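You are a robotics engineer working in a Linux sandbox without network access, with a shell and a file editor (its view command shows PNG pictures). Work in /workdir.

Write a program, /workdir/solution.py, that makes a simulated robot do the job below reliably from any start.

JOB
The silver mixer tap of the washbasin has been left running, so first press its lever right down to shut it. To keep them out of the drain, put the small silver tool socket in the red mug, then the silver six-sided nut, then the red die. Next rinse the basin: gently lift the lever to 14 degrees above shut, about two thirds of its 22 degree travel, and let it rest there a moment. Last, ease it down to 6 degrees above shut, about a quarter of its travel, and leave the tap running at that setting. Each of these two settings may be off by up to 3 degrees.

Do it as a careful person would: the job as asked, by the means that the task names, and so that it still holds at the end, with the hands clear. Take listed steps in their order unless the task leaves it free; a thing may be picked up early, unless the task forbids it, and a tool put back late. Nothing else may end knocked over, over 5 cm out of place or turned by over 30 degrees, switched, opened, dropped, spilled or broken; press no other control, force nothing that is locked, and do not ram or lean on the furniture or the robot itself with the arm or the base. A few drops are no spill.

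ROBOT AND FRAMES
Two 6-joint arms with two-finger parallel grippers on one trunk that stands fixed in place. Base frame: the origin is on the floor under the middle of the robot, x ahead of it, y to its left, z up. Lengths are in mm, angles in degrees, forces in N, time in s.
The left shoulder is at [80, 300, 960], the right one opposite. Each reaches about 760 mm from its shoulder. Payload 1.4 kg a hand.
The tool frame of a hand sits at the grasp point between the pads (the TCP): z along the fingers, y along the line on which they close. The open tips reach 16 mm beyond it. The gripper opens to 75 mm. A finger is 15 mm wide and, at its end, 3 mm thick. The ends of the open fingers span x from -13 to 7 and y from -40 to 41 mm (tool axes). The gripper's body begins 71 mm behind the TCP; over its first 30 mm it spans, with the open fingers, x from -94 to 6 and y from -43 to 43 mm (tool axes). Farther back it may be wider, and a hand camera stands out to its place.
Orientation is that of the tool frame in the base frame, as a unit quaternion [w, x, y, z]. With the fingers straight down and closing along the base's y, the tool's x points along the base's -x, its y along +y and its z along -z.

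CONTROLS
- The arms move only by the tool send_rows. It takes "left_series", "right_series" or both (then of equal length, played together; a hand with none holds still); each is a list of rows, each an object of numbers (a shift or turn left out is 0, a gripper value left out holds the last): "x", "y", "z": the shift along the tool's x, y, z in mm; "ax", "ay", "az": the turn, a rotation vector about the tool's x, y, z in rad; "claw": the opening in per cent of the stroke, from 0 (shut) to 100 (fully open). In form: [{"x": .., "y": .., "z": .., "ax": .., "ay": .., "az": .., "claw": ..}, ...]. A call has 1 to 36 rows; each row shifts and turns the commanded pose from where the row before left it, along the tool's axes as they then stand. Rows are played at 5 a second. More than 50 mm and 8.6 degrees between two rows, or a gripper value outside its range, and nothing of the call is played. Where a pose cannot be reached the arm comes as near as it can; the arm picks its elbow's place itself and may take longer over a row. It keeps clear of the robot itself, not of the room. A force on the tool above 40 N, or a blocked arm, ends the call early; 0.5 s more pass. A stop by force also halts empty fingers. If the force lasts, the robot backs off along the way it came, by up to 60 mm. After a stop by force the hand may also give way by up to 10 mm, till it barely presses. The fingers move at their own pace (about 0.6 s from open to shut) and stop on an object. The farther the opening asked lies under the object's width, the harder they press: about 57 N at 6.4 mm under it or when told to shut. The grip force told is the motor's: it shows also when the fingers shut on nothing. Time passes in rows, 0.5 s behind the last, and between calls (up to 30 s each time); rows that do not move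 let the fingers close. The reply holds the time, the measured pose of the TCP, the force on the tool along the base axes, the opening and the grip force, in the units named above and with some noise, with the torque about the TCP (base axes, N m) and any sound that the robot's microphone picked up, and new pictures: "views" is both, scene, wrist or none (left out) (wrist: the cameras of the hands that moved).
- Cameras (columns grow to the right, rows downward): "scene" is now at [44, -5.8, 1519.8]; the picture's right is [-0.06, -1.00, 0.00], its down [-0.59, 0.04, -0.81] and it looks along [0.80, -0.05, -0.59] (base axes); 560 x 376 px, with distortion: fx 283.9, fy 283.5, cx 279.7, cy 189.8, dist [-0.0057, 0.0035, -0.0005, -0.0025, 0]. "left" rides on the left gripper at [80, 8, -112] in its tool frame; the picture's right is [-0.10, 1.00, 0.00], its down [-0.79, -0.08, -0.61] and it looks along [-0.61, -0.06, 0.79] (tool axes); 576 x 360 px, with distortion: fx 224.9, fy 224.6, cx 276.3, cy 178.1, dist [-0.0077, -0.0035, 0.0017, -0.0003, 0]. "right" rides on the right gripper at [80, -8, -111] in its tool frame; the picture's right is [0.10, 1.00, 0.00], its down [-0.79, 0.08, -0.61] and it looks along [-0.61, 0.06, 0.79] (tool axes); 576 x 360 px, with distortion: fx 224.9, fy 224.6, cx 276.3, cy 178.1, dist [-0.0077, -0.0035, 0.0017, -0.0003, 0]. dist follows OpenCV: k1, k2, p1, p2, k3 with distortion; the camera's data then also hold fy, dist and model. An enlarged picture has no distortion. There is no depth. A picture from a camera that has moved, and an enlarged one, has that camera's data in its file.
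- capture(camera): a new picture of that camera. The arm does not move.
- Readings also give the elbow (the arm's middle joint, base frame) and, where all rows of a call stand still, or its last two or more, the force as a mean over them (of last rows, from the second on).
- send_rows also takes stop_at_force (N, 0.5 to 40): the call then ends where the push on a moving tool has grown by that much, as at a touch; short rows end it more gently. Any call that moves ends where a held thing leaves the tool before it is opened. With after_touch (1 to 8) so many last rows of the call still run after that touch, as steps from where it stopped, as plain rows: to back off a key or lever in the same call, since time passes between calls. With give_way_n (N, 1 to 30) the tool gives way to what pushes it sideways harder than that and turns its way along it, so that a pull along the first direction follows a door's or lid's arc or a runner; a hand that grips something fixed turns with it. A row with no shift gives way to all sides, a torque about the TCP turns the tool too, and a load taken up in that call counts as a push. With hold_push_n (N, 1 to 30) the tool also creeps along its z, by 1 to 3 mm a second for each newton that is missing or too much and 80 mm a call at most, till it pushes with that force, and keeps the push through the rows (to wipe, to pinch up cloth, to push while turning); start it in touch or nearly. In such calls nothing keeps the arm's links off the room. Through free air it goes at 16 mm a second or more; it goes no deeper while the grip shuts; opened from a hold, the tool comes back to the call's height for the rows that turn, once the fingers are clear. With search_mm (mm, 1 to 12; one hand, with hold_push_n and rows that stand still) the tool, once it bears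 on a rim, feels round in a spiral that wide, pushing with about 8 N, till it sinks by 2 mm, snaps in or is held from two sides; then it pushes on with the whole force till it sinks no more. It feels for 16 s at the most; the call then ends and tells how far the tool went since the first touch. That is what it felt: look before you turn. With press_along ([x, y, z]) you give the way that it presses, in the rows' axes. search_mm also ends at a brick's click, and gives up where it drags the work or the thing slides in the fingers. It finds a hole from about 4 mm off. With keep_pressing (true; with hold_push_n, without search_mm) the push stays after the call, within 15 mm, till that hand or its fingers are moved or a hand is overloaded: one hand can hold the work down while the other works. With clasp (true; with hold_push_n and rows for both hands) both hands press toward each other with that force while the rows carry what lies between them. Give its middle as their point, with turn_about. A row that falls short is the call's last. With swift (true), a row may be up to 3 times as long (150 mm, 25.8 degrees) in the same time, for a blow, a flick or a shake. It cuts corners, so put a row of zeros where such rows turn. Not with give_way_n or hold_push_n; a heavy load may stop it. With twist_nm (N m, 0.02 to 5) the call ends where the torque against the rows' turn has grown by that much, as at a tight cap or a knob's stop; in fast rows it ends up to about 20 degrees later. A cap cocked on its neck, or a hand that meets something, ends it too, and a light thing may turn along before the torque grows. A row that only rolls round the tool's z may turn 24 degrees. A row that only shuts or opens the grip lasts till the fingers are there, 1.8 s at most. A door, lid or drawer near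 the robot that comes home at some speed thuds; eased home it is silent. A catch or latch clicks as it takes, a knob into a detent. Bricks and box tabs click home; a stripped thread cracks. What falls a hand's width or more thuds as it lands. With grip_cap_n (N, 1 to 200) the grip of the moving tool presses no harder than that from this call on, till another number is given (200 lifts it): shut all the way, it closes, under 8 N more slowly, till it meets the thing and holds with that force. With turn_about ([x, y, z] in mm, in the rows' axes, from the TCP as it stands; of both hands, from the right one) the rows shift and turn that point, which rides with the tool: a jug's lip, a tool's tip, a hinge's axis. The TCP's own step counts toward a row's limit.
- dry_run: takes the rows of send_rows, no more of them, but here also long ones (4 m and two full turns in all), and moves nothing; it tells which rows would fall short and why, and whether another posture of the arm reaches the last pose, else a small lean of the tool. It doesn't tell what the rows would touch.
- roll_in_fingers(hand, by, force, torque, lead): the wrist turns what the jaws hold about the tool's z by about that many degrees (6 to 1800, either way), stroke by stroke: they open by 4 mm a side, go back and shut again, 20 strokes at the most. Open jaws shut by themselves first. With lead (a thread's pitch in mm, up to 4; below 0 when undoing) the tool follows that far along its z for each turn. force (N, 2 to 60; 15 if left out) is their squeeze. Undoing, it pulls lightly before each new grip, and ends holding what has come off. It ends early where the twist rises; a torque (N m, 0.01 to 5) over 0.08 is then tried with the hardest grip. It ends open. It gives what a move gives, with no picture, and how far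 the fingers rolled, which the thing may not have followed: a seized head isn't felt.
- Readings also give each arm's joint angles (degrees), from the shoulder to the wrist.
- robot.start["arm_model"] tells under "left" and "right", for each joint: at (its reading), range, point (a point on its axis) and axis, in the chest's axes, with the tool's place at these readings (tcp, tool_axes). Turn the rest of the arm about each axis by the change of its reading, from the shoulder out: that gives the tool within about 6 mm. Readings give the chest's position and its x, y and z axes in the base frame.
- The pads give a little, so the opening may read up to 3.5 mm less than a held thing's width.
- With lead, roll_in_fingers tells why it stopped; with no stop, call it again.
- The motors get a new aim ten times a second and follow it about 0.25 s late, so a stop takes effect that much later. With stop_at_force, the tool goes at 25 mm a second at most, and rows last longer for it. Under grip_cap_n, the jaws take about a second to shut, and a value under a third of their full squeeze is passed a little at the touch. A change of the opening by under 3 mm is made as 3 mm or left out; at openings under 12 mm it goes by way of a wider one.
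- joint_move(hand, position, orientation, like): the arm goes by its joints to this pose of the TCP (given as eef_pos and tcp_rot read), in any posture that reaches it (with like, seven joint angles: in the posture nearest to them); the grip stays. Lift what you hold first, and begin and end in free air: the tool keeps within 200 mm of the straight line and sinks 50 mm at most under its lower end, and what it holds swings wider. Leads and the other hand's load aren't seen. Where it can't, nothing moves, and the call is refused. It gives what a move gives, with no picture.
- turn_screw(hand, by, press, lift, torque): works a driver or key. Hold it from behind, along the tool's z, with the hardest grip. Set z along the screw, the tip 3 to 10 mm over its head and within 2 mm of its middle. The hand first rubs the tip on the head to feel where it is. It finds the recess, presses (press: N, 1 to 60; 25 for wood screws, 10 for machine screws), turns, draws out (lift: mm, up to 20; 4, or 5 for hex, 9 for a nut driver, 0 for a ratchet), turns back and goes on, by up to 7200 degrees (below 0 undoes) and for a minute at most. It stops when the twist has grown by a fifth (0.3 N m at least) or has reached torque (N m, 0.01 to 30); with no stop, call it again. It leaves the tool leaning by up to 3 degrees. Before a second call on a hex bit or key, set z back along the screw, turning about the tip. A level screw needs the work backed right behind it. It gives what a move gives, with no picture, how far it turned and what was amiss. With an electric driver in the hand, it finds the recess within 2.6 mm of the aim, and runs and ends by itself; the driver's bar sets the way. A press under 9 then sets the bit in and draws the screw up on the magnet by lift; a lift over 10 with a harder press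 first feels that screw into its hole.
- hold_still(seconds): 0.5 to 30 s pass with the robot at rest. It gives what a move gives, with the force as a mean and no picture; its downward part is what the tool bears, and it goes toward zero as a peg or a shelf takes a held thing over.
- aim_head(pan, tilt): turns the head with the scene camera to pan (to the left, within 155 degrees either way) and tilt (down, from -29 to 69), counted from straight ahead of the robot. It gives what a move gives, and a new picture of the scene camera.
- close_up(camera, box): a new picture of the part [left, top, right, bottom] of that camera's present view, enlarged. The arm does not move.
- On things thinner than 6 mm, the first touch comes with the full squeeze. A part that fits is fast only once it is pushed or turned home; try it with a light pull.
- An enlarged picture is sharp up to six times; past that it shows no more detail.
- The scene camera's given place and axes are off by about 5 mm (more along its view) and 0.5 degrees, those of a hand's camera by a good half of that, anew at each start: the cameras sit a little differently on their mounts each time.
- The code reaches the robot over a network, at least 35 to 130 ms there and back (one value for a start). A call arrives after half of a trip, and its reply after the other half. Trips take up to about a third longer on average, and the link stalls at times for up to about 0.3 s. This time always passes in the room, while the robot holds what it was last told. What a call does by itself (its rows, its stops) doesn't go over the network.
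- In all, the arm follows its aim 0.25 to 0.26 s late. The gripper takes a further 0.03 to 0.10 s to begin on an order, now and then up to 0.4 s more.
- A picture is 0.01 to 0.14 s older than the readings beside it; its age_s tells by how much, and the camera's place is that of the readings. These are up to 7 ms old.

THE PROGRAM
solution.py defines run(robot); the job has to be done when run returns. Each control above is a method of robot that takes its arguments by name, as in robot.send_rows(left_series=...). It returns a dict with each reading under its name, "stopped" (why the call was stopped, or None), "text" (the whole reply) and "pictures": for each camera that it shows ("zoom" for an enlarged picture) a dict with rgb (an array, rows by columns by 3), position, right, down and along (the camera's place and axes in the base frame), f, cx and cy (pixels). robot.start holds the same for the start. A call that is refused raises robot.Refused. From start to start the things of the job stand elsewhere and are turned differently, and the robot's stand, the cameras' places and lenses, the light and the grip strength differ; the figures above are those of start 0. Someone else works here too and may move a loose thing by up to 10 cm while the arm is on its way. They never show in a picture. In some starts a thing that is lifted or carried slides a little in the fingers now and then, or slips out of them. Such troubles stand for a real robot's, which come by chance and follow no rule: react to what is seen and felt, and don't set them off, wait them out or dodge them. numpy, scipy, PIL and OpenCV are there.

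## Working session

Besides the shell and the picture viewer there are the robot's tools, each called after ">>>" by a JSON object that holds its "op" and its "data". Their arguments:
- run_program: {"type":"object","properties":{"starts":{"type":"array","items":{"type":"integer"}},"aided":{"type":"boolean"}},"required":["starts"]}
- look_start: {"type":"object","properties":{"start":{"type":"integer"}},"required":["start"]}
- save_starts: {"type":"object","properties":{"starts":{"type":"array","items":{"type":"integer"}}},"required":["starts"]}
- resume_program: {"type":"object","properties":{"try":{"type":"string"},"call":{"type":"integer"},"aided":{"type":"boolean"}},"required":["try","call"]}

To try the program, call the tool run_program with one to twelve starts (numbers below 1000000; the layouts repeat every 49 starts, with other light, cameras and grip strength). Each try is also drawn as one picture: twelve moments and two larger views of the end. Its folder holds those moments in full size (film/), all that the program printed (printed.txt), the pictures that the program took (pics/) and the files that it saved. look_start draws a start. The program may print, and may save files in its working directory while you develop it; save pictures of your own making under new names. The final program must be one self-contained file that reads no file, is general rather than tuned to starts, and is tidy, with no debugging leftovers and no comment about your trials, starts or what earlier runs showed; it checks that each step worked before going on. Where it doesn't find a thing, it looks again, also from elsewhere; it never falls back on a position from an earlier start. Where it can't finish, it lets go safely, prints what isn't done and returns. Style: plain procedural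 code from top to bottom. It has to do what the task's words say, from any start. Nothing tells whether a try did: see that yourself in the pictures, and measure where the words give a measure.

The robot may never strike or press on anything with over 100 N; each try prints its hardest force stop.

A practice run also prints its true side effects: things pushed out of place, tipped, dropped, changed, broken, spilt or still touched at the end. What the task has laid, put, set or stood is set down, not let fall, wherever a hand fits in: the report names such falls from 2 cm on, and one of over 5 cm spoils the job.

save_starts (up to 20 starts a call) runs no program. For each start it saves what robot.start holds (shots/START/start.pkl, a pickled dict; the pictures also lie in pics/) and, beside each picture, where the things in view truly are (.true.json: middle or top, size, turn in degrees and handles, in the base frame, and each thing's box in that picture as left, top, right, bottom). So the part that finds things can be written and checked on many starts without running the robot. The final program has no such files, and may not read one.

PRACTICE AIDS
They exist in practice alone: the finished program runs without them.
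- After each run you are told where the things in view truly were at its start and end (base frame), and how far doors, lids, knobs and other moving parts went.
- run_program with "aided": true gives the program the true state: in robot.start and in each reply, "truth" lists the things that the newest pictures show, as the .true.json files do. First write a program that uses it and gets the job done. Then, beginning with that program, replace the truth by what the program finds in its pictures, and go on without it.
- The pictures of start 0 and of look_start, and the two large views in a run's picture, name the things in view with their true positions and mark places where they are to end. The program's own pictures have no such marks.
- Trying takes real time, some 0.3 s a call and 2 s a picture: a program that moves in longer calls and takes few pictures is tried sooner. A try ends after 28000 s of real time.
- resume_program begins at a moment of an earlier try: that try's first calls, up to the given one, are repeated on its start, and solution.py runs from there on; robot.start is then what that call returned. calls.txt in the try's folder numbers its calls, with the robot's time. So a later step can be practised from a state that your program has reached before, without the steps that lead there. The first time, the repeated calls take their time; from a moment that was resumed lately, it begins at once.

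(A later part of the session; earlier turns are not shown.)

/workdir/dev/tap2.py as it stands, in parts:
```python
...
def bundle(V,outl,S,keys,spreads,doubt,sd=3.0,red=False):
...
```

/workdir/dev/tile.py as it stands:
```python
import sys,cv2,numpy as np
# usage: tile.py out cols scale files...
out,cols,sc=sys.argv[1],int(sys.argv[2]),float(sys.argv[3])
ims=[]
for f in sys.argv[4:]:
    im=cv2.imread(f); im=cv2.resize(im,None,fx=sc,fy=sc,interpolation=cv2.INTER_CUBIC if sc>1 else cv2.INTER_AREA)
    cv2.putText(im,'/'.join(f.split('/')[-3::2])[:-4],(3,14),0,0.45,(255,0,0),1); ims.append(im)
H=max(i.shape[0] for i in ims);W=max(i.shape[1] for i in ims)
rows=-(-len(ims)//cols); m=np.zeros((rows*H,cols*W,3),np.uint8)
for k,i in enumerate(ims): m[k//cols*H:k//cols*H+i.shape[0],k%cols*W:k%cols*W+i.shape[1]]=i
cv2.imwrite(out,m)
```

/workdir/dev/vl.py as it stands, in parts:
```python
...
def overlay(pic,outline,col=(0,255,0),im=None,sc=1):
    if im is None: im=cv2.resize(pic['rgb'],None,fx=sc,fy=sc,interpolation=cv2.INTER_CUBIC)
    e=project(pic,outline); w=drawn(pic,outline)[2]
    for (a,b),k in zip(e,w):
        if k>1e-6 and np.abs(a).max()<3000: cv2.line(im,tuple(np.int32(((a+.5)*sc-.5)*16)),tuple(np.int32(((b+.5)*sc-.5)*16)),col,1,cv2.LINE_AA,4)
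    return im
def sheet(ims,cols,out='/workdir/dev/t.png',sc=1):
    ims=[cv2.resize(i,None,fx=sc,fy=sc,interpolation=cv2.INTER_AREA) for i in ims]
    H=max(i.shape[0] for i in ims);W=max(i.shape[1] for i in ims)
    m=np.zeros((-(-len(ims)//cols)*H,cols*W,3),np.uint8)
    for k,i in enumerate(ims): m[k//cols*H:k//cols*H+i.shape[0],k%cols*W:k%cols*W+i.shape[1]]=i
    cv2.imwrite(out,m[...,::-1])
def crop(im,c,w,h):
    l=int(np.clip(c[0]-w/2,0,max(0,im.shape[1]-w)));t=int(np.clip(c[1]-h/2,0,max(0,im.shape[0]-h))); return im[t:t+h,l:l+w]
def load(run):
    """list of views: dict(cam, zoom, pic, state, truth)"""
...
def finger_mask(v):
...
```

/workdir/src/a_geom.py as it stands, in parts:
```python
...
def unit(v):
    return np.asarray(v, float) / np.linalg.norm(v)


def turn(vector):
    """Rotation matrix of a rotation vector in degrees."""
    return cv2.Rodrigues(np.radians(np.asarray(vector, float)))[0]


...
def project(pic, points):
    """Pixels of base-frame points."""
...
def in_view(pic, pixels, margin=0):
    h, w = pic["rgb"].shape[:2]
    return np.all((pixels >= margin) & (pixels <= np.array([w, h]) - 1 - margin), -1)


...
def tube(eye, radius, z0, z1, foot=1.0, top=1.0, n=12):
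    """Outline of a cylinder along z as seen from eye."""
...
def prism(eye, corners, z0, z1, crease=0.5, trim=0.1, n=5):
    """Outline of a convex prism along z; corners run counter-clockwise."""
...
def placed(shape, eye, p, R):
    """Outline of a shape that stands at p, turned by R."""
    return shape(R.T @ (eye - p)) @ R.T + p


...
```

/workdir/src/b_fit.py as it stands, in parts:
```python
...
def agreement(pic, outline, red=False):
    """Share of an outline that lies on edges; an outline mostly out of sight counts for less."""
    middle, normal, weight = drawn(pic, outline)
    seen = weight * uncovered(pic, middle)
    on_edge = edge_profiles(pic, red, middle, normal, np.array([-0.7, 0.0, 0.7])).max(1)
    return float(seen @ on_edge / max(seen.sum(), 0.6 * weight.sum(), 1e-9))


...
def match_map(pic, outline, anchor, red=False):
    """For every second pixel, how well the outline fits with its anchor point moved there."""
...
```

View /workdir/dev/t.png

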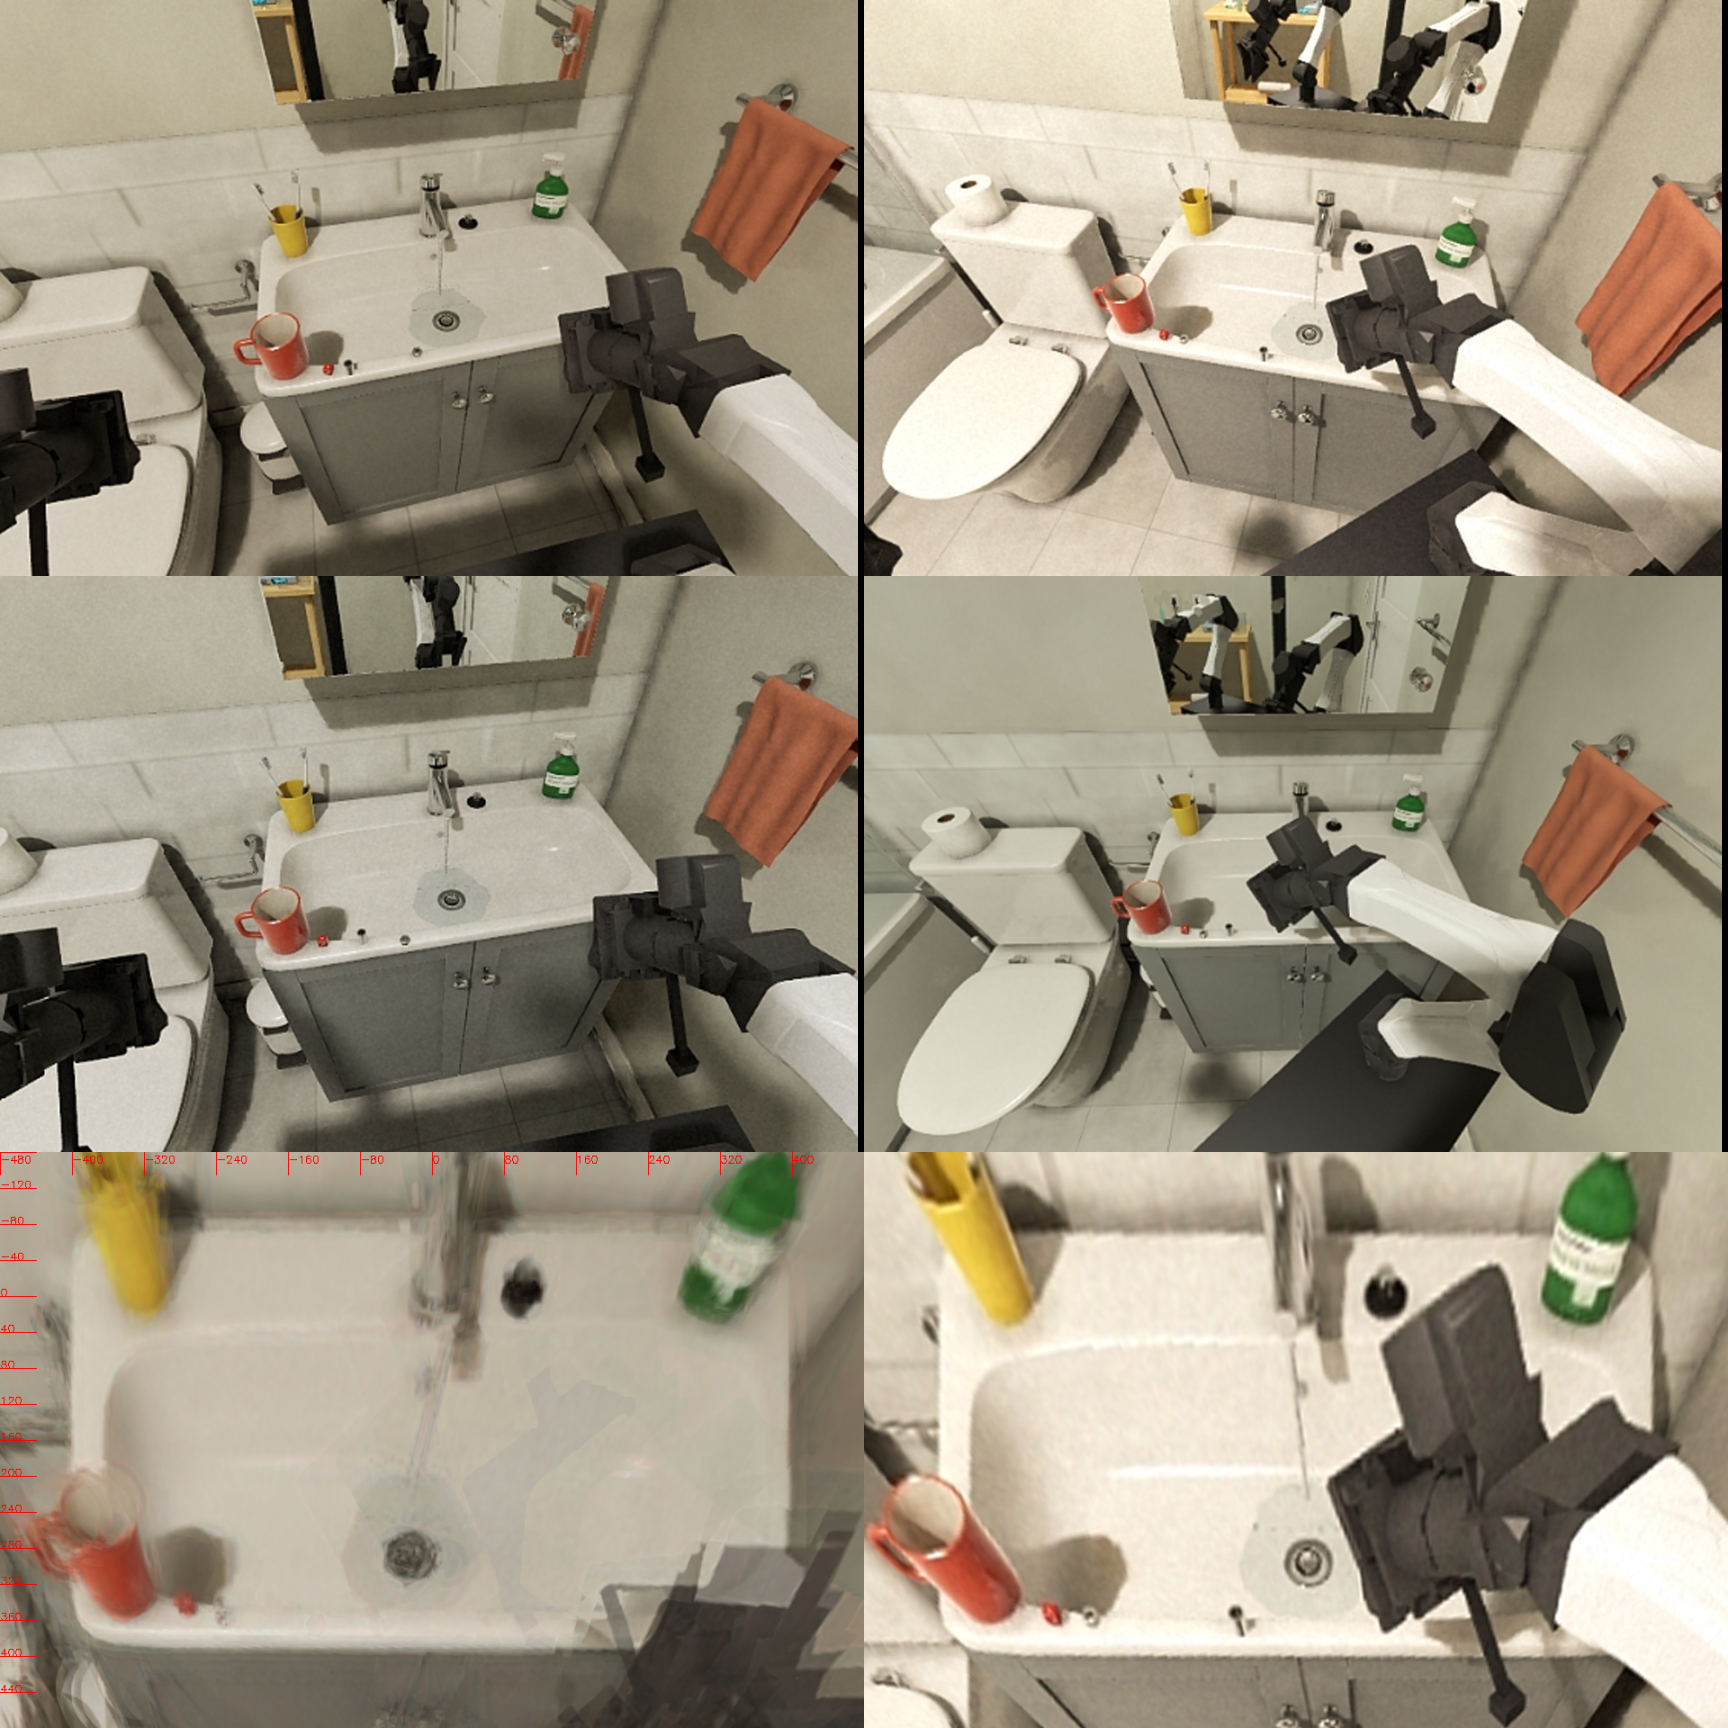

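```bash
cd /workdir/dev && cat > it1.py <<'E'
from vl import *
from tap2 import bundle
def poly(n,r): a=2*np.pi*(np.arange(n)+.5)/n; return np.c_[np.cos(a),np.sin(a)]*r/np.cos(np.pi/n)
def socket(e,S): return np.concatenate([tube(e,S['r'],-S['h'],S['h'],.6,1,8),arc(S['ri'],S['h']*np.sign(e[2]),n=16)])
def nut(e,S): return np.concatenate([prism(e,poly(6,S['r']),-S['h'],S['h'],n=2),arc(S['ri'],S['hz']*np.sign(e[2]),n=16)])
def dice(e,S): return prism(e,poly(4,S['r']),-S['r'],S['r'],crease=0,trim=.18,n=4)
def mug(e,S): return np.concatenate([tube(e,S['r'],-45+S['b'],47.5-S['t'],.7,1,14)])
SH=dict(socket=(socket,dict(r=8.5,h=13,ri=6.2),[0]),nut=(nut,dict(r=8,h=3.4,ri=4.2,hz=4),range(0,60,10)),dice=(dice,dict(r=7.7),range(0,90,10)),mug=(mug,dict(r=39,b=0,t=1),[0]))
RUNS=[f'011_start{s}' for s in (0,2,3,5,10,11,12,16)]
def views(name):
    out=[]
    for r in RUNS:
        for v in load(r):
            if not v['zoom'] or (v['cam']=='scene' and v['pic']['f']<1200): continue
            c=np.array(v['T'][name]['centre']); d=np.linalg.norm(c-v['pic']['position'])
            if v['cam']!='scene' and (d>260 or (c-v['pic']['position'])@v['pic']['along']<50): continue
            if in_view(v['pic'],project(v['pic'],c),(40 if name=='mug' else 18)*v['pic']['f']/d):
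                if v['cam']!='scene': finger_mask(v)
                out.append(v)
    return out
if __name__=='__main__':
  name=sys.argv[1]; shape,S,yaws=SH[name]; red=name in('dice','mug')
  V=views(name); print(len(V),V[0]['T'][name])
  outl=lambda v,x,S:placed(lambda e:shape(e,S),v['pic']['position'],np.array(v['T'][name]['centre'])+x[:3],turn([x[3],x[4],0])@turn([0,0,x[5]]))
  doubt=lambda v:[6,6,6,.5,.5,999] if v['cam']=='scene' else [15,15,15,3,3,999]
  for v in V:
    pic=v['pic']; c=np.array(v['T'][name]['centre']); eye=pic['position']; C=[]
    for k in ([1] if v['cam']=='scene' else [.88,.94,1,1.06,1.12]):
        for y in yaws:
            p=eye+(c-eye)*k; m=match_map(pic,outl(v,np.r_[p-c,0,0,y],S),p,red)
            u,w=project(pic,p)/2; yy,xx=np.indices(m.shape); m=m*(np.hypot(xx-u,yy-w)<35*pic['f']/2/np.linalg.norm(c-eye))
            i,j=np.unravel_index(m.argmax(),m.shape); C.append((m[i,j],np.r_[eye+ray(pic,2*j,2*i)*((p-eye)@pic['along'])-c,0,0,y]))
    v['x'],v['s']=max((fit([pic],lambda x,pic:outl(v,x,S),x,np.zeros(6),doubt(v),red,spreads=(2,1.5,1,1,1)) for _,x in sorted(C,key=lambda c:-c[0])[:3]),key=lambda c:c[1])
  bundle([v for v in V if v['s']>.4],outl,S,list(S),(1.5,1.5,1,1,1,1,1,1),doubt,red=red,sd=1)
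  ims=[]
  for v in V:
    s=agreement(v['pic'],outl(v,v['x'],S),red); c=np.array(v['T'][name]['centre']); d=unit(c-v['pic']['position'])
    print(v['run'],v['i'],v['cam'],v['x'],'depth %.1f'%(v['x'][:3]@d),round(s,2),v['T'][name].get('turn'))
    sc=(1.3 if name=='mug' else 5)*np.linalg.norm(c-v['pic']['position'])/v['pic']['f']
    ims.append(crop(overlay(v['pic'],outl(v,v['x'],S),sc=sc),project(v['pic'],c+v['x'][:3])*sc,190,190))
  sheet(ims[:54],9,out=f'/workdir/dev/t_{name}.png')
E
(python it1.py nut > o1.txt &  python it1.py socket > o2.txt; wait); cat o1.txt; cat o2.txt
```

```text
41 {'name': 'nut', 'centre': [514.0, -100.0, 854.0], 'size': [19.0, 16.0, 8.0], 'yaw': -92.0, 'tilt': 0, 'foot_top_z': [850.0, 858.0]}
1.5 0.624 {'r': 8.3, 'h': 3.7, 'ri': 4.3, 'hz': 4.0}
1.5 0.629 {'r': 8.4, 'h': 3.8, 'ri': 4.3, 'hz': 4.0}
1 0.633 {'r': 8.4, 'h': 3.8, 'ri': 4.4, 'hz': 4.0}
1 0.636 {'r': 8.5, 'h': 3.8, 'ri': 4.4, 'hz': 4.0}
1 0.636 {'r': 8.5, 'h': 3.8, 'ri': 4.4, 'hz': 4.0}
1 0.636 {'r': 8.5, 'h': 3.8, 'ri': 4.4, 'hz': 4.0}
1 0.636 {'r': 8.5, 'h': 3.8, 'ri': 4.4, 'hz': 4.0}
1 0.636 {'r': 8.5, 'h': 3.8, 'ri': 4.4, 'hz': 4.0}
011_start0 11 scene [ 3.4  0.5  3.6 -0.  -0.  57.7] depth -0.9 0.61 None
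011_start0 12 scene [ 3.6  0.4  3.3 -0.  -0.  59.6] depth -0.6 0.6 None
011_start0 23 left [-3.4 -5.1 -0.4 -0.5  1.7 57.3] depth 1.1 0.66 None
011_start0 25 left [-2.1 -4.1 -0.4 -0.9  1.3 -2.1] depth 1.3 0.63 None
011_start2 10 scene [-3.5  2.2 -2.4 -0.  -0.  20.2] depth -0.6 0.71 None
011_start2 11 scene [-3.7  2.1 -2.4 -0.  -0.  20.6] depth -0.7 0.73 None
011_start2 23 right [ 1.7  2.2  3.   0.3  0.  23.6] depth -0.7 0.66 None
011_start2 25 right [ 1.8  1.9  4.   0.1 -0.4 20.6] depth -0.8 0.7 None
011_start3 10 scene [ 3.2 -2.3  3.5  0.  -0.  17.1] depth -0.6 0.72 None
011_start3 11 scene [ 3.2 -2.4  3.4 -0.  -0.  15.6] depth -0.5 0.71 None
011_start3 23 right [-1.4  5.7 -4.1 -0.1  1.3 16.1] depth 3.6 0.62 None
011_start3 25 right [-0.6  5.  -4.  -0.   0.8 15.8] depth 3.7 0.62 None
011_start5 10 scene [ 0.3 -4.5 -0.5  0.  -0.  15.6] depth -0.1 0.57 None
011_start5 11 scene [ 0.4 -4.6 -0.7  0.  -0.  12. ] depth 0.1 0.62 None
011_start5 23 left [  4.8   6.8 -10.1   1.2   1.4  13.1] depth 8.7 0.61 None
011_start5 25 left [  6.7   5.6 -10.8   1.6   1.   11. ] depth 10.2 0.63 None
011_start5 29 left [  2.9   6.4 -11.9   1.6   1.3  12.7] depth 8.0 0.65 None
011_start5 31 left [  5.8   3.9 -14.2   0.5   1.4   6. ] depth 11.5 0.62 None
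011_start10 11 scene [ 0.8 -7.5  1.5  0.   0.  51.6] depth -0.5 0.46 None
011_start10 17 left [-2.  -5.7  3.5  0.4 -0.6 46.4] depth 0.2 0.64 None
011_start10 19 left [-3.1 -5.   5.   0.2 -1.2 46. ] depth -1.0 0.71 None
011_start10 23 left [-0.6 -5.5  6.5 -0.1 -1.1 47.2] depth -3.0 0.67 None
011_start10 25 left [-1.2 -6.6  5.2 -0.6 -1.3 46.9] depth -1.5 0.59 None
011_start11 10 scene [-0.8  8.5 -0.4 -0.  -0.  51.6] depth 0.1 0.65 None
011_start11 11 scene [-0.9  8.3 -0.5 -0.  -0.  51.5] depth 0.2 0.66 None
011_start11 23 left [ 6.1 -0.9  3.2  0.4 -0.3 47.8] depth 0.8 0.6 None
011_start11 25 left [ 5.3 -2.2  3.4  0.1  0.2 48.3] depth 1.6 0.57 None
011_start11 29 left [ 8.3 -2.9  3.6  0.6 -0.4 50.3] depth 2.1 0.61 None
011_start11 31 left [ 7.7 -3.7  4.3  0.2 -0.5 -8.9] depth 2.8 0.57 None
011_start12 10 scene [-6.7  2.6 -4.3  0.  -0.  12.2] depth -0.3 0.63 None
011_start12 11 scene [-6.7  2.4 -4.3  0.  -0.  13.9] depth -0.3 0.63 None
011_start12 23 left [  2.3 -11.   -0.4  -1.1   0.3  13. ] depth 5.5 0.55 None
011_start12 25 left [ 3.6 -9.5 -0.2 -1.   0.7 14.5] depth 6.3 0.59 None
011_start12 29 left [ 3.4 -9.5  2.4 -0.   0.5 14.5] depth 4.9 0.44 None
011_start12 31 left [ 4.  -7.8  2.7 -0.9  0.3 14. ] depth 4.9 0.58 None
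011_start16 10 scene [ 2.6  0.4  1.7  0.  -0.  62.1] depth -0.0 0.67 None
011_start16 11 scene [ 2.6  0.6  1.7  0.  -0.   2.1] depth 0.0 0.68 None
011_start16 17 right [ 9.5  3.4  6.3  0.4 -1.  -2.4] depth 2.8 0.71 None
011_start16 19 right [ 8.6  2.3  5.6  0.7 -1.4 58.7] depth 3.5 0.67 None
011_start16 23 right [ 6.8  7.6  2.8  0.2 -0.7 57.9] depth 3.1 0.7 None
011_start16 25 right [ 5.6  6.8  2.5  0.5 -1.7 57.1] depth 3.2 0.64 None
37 {'name': 'socket', 'centre': [499.0, 25.0, 863.0], 'size': [17.0, 17.0, 26.0], 'yaw': -17.0, 'tilt': 0, 'foot_top_z': [850.0, 876.0]}
1.5 0.655 {'r': 8.4, 'h': 13.0, 'ri': 5.9}
1.5 0.655 {'r': 8.4, 'h': 13.0, 'ri': 5.8}
1 0.654 {'r': 8.4, 'h': 13.1, 'ri': 5.8}
1 0.654 {'r': 8.5, 'h': 13.1, 'ri': 5.9}
1 0.653 {'r': 8.5, 'h': 13.1, 'ri': 5.9}
1 0.654 {'r': 8.5, 'h': 13.2, 'ri': 5.9}
1 0.654 {'r': 8.5, 'h': 13.2, 'ri': 5.9}
1 0.654 {'r': 8.5, 'h': 13.2, 'ri': 5.8}
011_start0 10 scene [  3.9   0.7   3.6   0.   -0.  -15.4] depth -0.6 0.62 None
011_start0 11 scene [  3.9   0.6   3.6   0.   -0.  -13.5] depth -0.6 0.63 None
011_start0 17 left [-3.7 -5.2 -0.  -2.7  1.2 25.4] depth 0.0 0.64 None
011_start0 19 left [-2.3 -4.6 -0.2 -2.8  1.2 90.6] depth 0.7 0.59 None
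011_start0 29 left [  0.3  -6.2  -1.4  -1.6  -0.1 149.6] depth 4.2 0.75 None
011_start0 31 left [  1.6  -5.7  -1.7  -1.7   0.2 188.2] depth 5.1 0.66 None
011_start2 11 scene [-3.2  2.3 -2.9  0.1 -0.  -2.3] depth 0.0 0.66 None
011_start2 12 scene [-3.1  2.4 -3.   0.1 -0.  -0.2] depth 0.1 0.66 None
011_start2 17 right [   4.7    3.8   -1.7   -0.7   -3.1 -112.3] depth 4.8 0.66 None
011_start2 19 right [   5.2    3.2   -1.7   -0.4   -2.7 -201.8] depth 5.4 0.67 None
011_start3 11 scene [ 2.5 -2.5  1.9  0.  -0.   5.1] depth 0.4 0.7 None
011_start3 12 scene [ 2.6 -2.5  1.9  0.   0.   4.6] depth 0.4 0.7 None
011_start3 17 right [   2.2    5.6   -6.8    0.3    0.1 -130.5] depth 7.3 0.62 None
011_start3 19 right [  6.3   5.7  -8.7   0.3  -1.1 -75.1] depth 11.2 0.61 None
011_start5 11 scene [-0.9 -4.  -1.4  0.1  0.  11.3] depth 0.4 0.66 None
011_start5 17 left [ 5.5  6.9 -9.3  2.   0.7 38.6] depth 7.3 0.63 None
011_start5 19 left [ 5.5  5.6 -8.5  2.7  1.3 22.1] depth 6.7 0.65 None
011_start10 10 scene [  0.6  -6.2   1.8   0.1  -0.  -13.4] depth -1.5 0.63 None
011_start10 11 scene [  0.6  -6.2   1.9   0.1  -0.  -11.5] depth -1.6 0.67 None
011_start10 17 left [ -0.8  -5.    4.4  -0.2  -1.9 -64.6] depth -2.1 0.65 None
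011_start10 19 left [ -1.8  -4.7   5.4  -0.2  -2.2 254.6] depth -3.0 0.7 None
011_start10 29 left [-0.8 -3.9  2.1 -0.4 -1.3 40. ] depth 0.4 0.65 None
011_start10 31 left [  4.3  -8.9  -2.7  -0.8  -2.9 196.6] depth 9.1 0.56 None
011_start11 11 scene [-1.1  7.5 -2.7 -0.   0.  -5.6] depth 0.0 0.67 None
011_start11 12 scene [-1.3  7.7 -2.5  0.   0.  -3.4] depth -0.2 0.68 None
011_start11 17 left [  7.5  -3.7   7.5   0.3  -1.9 -87.3] depth 2.2 0.67 None
011_start11 19 left [  5.4  -3.4   8.1   0.9  -1.3 -51.9] depth 2.3 0.69 None
011_start12 11 scene [-6.9  2.5 -4.4  0.   0.  -6. ] depth -0.6 0.7 None
011_start12 12 scene [-7.1  2.4 -4.5  0.   0.  -7.7] depth -0.7 0.7 None
011_start12 17 left [  1.2 -12.3   1.2  -2.1   0.7  19.5] depth 5.2 0.64 None
011_start12 19 left [  2.1 -10.9   1.1  -1.7   0.8  12.9] depth 6.3 0.62 None
011_start12 23 left [  3.9 -10.7   0.2  -1.4   0.9  26.6] depth 7.5 0.56 None
011_start12 25 left [11.4 13.2 -0.4  0.8 -0.9 37.6] depth -2.4 0.27 None
011_start16 10 scene [ 2.8  0.3  1.6  0.  -0.  -0.7] depth 0.1 0.67 None
011_start16 11 scene [ 2.9  0.3  1.6  0.  -0.  -3.4] depth 0.2 0.69 None
011_start16 17 right [   5.     4.7    5.5    1.7   -1.1 -102.9] depth -0.7 0.66 None
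011_start16 19 right [  3.3   3.5   4.8   1.4  -1.2 -35.3] depth -0.6 0.62 None
```

View /workdir/dev/t_nut.png

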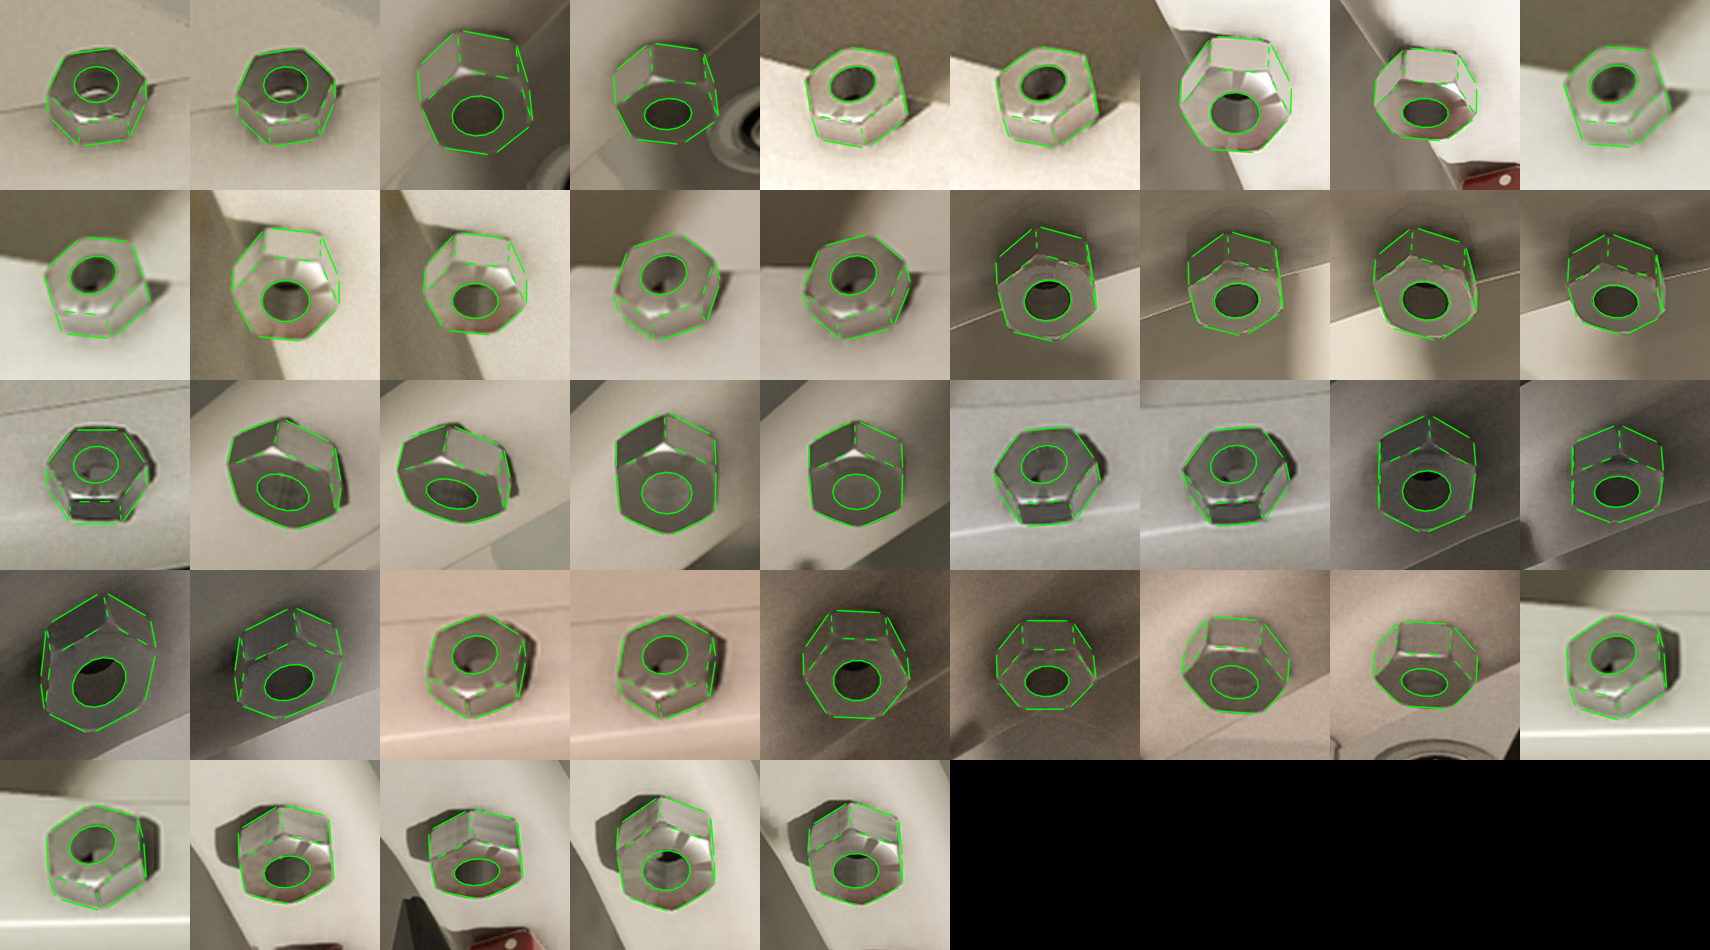

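```bash
cd /workdir/dev && (python it1.py dice > o1.txt &  python it1.py mug > o2.txt; wait); sed -n '1p;9,$p' o1.txt; sed -n '1p;9,$p' o2.txt; python tile.py t.png 1 1 t_dice.png t_mug.png
```

```text
46 {'name': 'dice', 'centre': [507.0, 61.0, 858.0], 'size': [16.0, 16.0, 16.0], 'yaw': 157.0, 'tilt': 0, 'foot_top_z': [850.0, 866.0]}
1 0.778 {'r': 7.1}
011_start0 10 scene [ 3.7  0.9  3.5 -0.   0.  64.6] depth -0.6 0.76 None
011_start0 17 left [-4.5 -5.1 -2.1  2.6 -1.6 73.3] depth 0.0 0.85 None
011_start0 19 left [-2.6 -4.5 -2.7  2.8 -1.  74.9] depth 1.3 0.85 None
011_start0 29 left [-1.5 -5.9 -3.  -0.8  0.3 68.9] depth 3.4 0.89 None
011_start0 31 left [-0.3 -4.9 -3.  -1.   0.4 68.8] depth 3.7 0.88 None
011_start2 10 scene [-3.2  2.4 -2.6 -0.   0.  52.3] depth -0.3 0.75 None
011_start2 11 scene [-3.4  2.3 -2.6 -0.   0.  51.6] depth -0.4 0.76 None
011_start2 23 right [-0.5  2.8  4.7  0.1 -0.1 54.2] depth -2.4 0.8 None
011_start2 25 right [-0.2  2.6  5.3  0.2 -0.1 53.9] depth -1.8 0.83 None
011_start2 29 right [ 0.6  0.8  3.9  0.3 -0.4 54.7] depth -2.0 0.85 None
011_start2 31 right [ 0.6  0.6  4.6  0.3 -0.5 54.5] depth -2.2 0.85 None
011_start3 10 scene [ 3.4 -3.4  3.1 -0.  -0.  -1.3] depth 0.0 0.82 None
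011_start3 11 scene [ 3.4 -3.4  3.1 -0.  -0.  -1.1] depth 0.0 0.82 None
011_start3 23 right [-1.2  3.4 -3.3 -0.2  0.2 86.3] depth 2.6 0.77 None
011_start3 25 right [-1.3  2.2 -2.6  0.2  0.3 88.2] depth 1.4 0.72 None
011_start3 29 right [-3.   4.8 -2.7 -0.8 -0.  -4.2] depth 1.5 0.76 None
011_start3 31 right [-1.3  4.1 -3.1 -0.9  0.  85.1] depth 2.5 0.78 None
011_start5 10 scene [ 0.6 -5.  -0.9 -0.  -0.  28.4] depth 0.1 0.77 None
011_start5 11 scene [ 0.6 -5.1 -0.8 -0.  -0.  28.4] depth 0.0 0.77 None
011_start5 23 left [ 2.4  7.1 -4.3  1.3  0.3 27.5] depth 4.0 0.72 None
011_start5 25 left [ 4.7  5.9 -6.2  1.2  0.2 27.9] depth 6.9 0.78 None
011_start5 29 left [ 0.9  7.2 -6.6  0.6  0.2 27.5] depth 3.9 0.7 None
011_start5 31 left [ 3.   5.6 -8.4  0.5  0.  26.9] depth 6.4 0.78 None
011_start5 36 left [-6.3  8.8 -6.9  0.1 -0.1 29.7] depth -0.5 0.8 None
011_start10 10 scene [ 1.7 -5.7  0.8 -0.   0.   2.1] depth -0.5 0.83 None
011_start10 29 left [ 0.3 -2.8  5.   1.6 -0.6  0.4] depth -3.0 0.74 None
011_start10 31 left [ 1.2 -3.   3.5  0.9 -0.2  2. ] depth -0.9 0.72 None
011_start10 36 left [ 0.8 -2.3  0.6 -0.  -0.  -2.8] depth 0.9 0.7 None
011_start11 10 scene [-0.6  8.4 -0.4 -0.   0.  33.9] depth -0.3 0.72 None
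011_start11 11 scene [-0.6  8.2 -0.4  0.   0.  33.6] depth -0.3 0.73 None
011_start11 23 left [ 3.7  0.6  4.   0.4 -0.6 30.8] depth -1.5 0.87 None
011_start11 25 left [ 1.8  1.   5.2  0.4 -0.5 32.5] depth -2.9 0.8 None
011_start11 29 left [ 6.3 -2.4  3.8  0.4 -0.5 29.4] depth 1.3 0.76 None
011_start11 31 left [ 5.3 -3.   4.6 -0.2 -0.2 27.3] depth 1.6 0.76 None
011_start12 10 scene [-5.9  3.  -3.9 -0.  -0.  18.8] depth -0.1 0.79 None
011_start12 11 scene [-5.8  2.8 -3.9 -0.  -0.  18.7] depth -0.1 0.8 None
011_start12 23 left [ 0.7 -9.8 -0.9 -0.4  0.  21.9] depth 2.5 0.62 None
011_start12 25 left [ 2.3 -8.1 -1.4 -0.9 -0.1 22.2] depth 3.9 0.71 None
011_start12 29 left [ 1.8 -8.2  1.7 -0.6  0.4 21.2] depth 2.4 0.69 None
011_start12 31 left [ 3.5 -7.6  0.5 -0.5  0.2 20.7] depth 4.7 0.7 None
011_start16 10 scene [ 2.5  0.1  2.1 -0.   0.  50. ] depth -0.1 0.76 None
011_start16 11 scene [ 2.5  0.1  2.1 -0.   0.  49.8] depth -0.2 0.78 None
011_start16 23 right [ 7.9  5.1  5.2  0.1 -0.2 47.9] depth 3.0 0.81 None
011_start16 25 right [ 5.5  3.8  5.8  0.2 -0.3 47.5] depth 1.4 0.8 None
011_start16 29 right [ 6.7  7.6  3.5 -0.1 -0.3 47.9] depth 2.8 0.8 None
011_start16 31 right [ 5.   6.9  3.3  0.2 -0.4 48.1] depth 2.5 0.82 None
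18 {'name': 'mug', 'centre': [540.0, 151.0, 898.0], 'size': [117.0, 78.0, 95.0], 'yaw': 91.0, 'tilt': 0, 'foot_top_z': [850.0, 945.0], 'handles': [[538.0, 203.0, 904.0]]}
1 0.644 {'r': 38.7, 'b': -3.1, 't': 2.1}
011_start0 10 scene [  8.5 -15.9   2.5  -0.   -0.2   0. ] depth 0.2 0.65 None
011_start0 34 left [  3.8 -29.3  -3.9  -0.9  -0.3   0. ] depth 11.1 0.54 None
011_start0 36 left [  0.5 -25.5  -1.5  -1.3   0.6  -0. ] depth 6.8 0.63 None
011_start2 10 scene [ -6.9 -12.   -6.    0.    0.   -0. ] depth -1.6 0.63 None
011_start3 10 scene [ -0.8 -18.6  -0.2   0.3  -0.1  -0. ] depth 0.4 0.64 None
011_start5 10 scene [  4.3 -23.   -2.5   0.6  -1.3  -0. ] depth -2.4 0.6 None
011_start5 34 left [  7.5 -18.8 -18.7  -0.4   1.9  -0. ] depth 21.7 0.72 None
011_start5 36 left [  9.6 -20.2 -16.1   0.2   1.9   0. ] depth 20.9 0.65 None
011_start10 10 scene [  3.  -23.2   4.8  -0.3   0.2   0. ] depth -7.5 0.66 None
011_start10 34 left [  4.6 -22.3   1.3   0.4   0.3  -0. ] depth 4.1 0.63 None
011_start10 36 left [  5.1 -23.9   1.6   0.7  -0.4  -0. ] depth 5.2 0.6 None
011_start11 10 scene [ 4.4 -9.2 -2.1  0.4  0.2 -0. ] depth 2.7 0.69 None
011_start11 36 left [  7.5 -19.8   0.2   1.3  -0.5  -0. ] depth 8.9 0.61 None
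011_start12 10 scene [ -3.6 -14.   -3.9   0.1   0.2   0. ] depth -2.3 0.69 None
011_start12 34 left [  6.7 -30.5  -0.5  -1.1   0.4   0. ] depth 10.0 0.65 None
011_start12 36 left [  6.8 -29.1  -0.4  -1.4   0.3   0. ] depth 10.0 0.63 None
011_start16 10 scene [ -1.4 -14.3  -2.2   0.2  -0.    0. ] depth 1.8 0.66 None
011_start16 36 right [ 2.8 -1.8  3.   2.4 -1.3  0. ] depth -0.9 0.7 None
```

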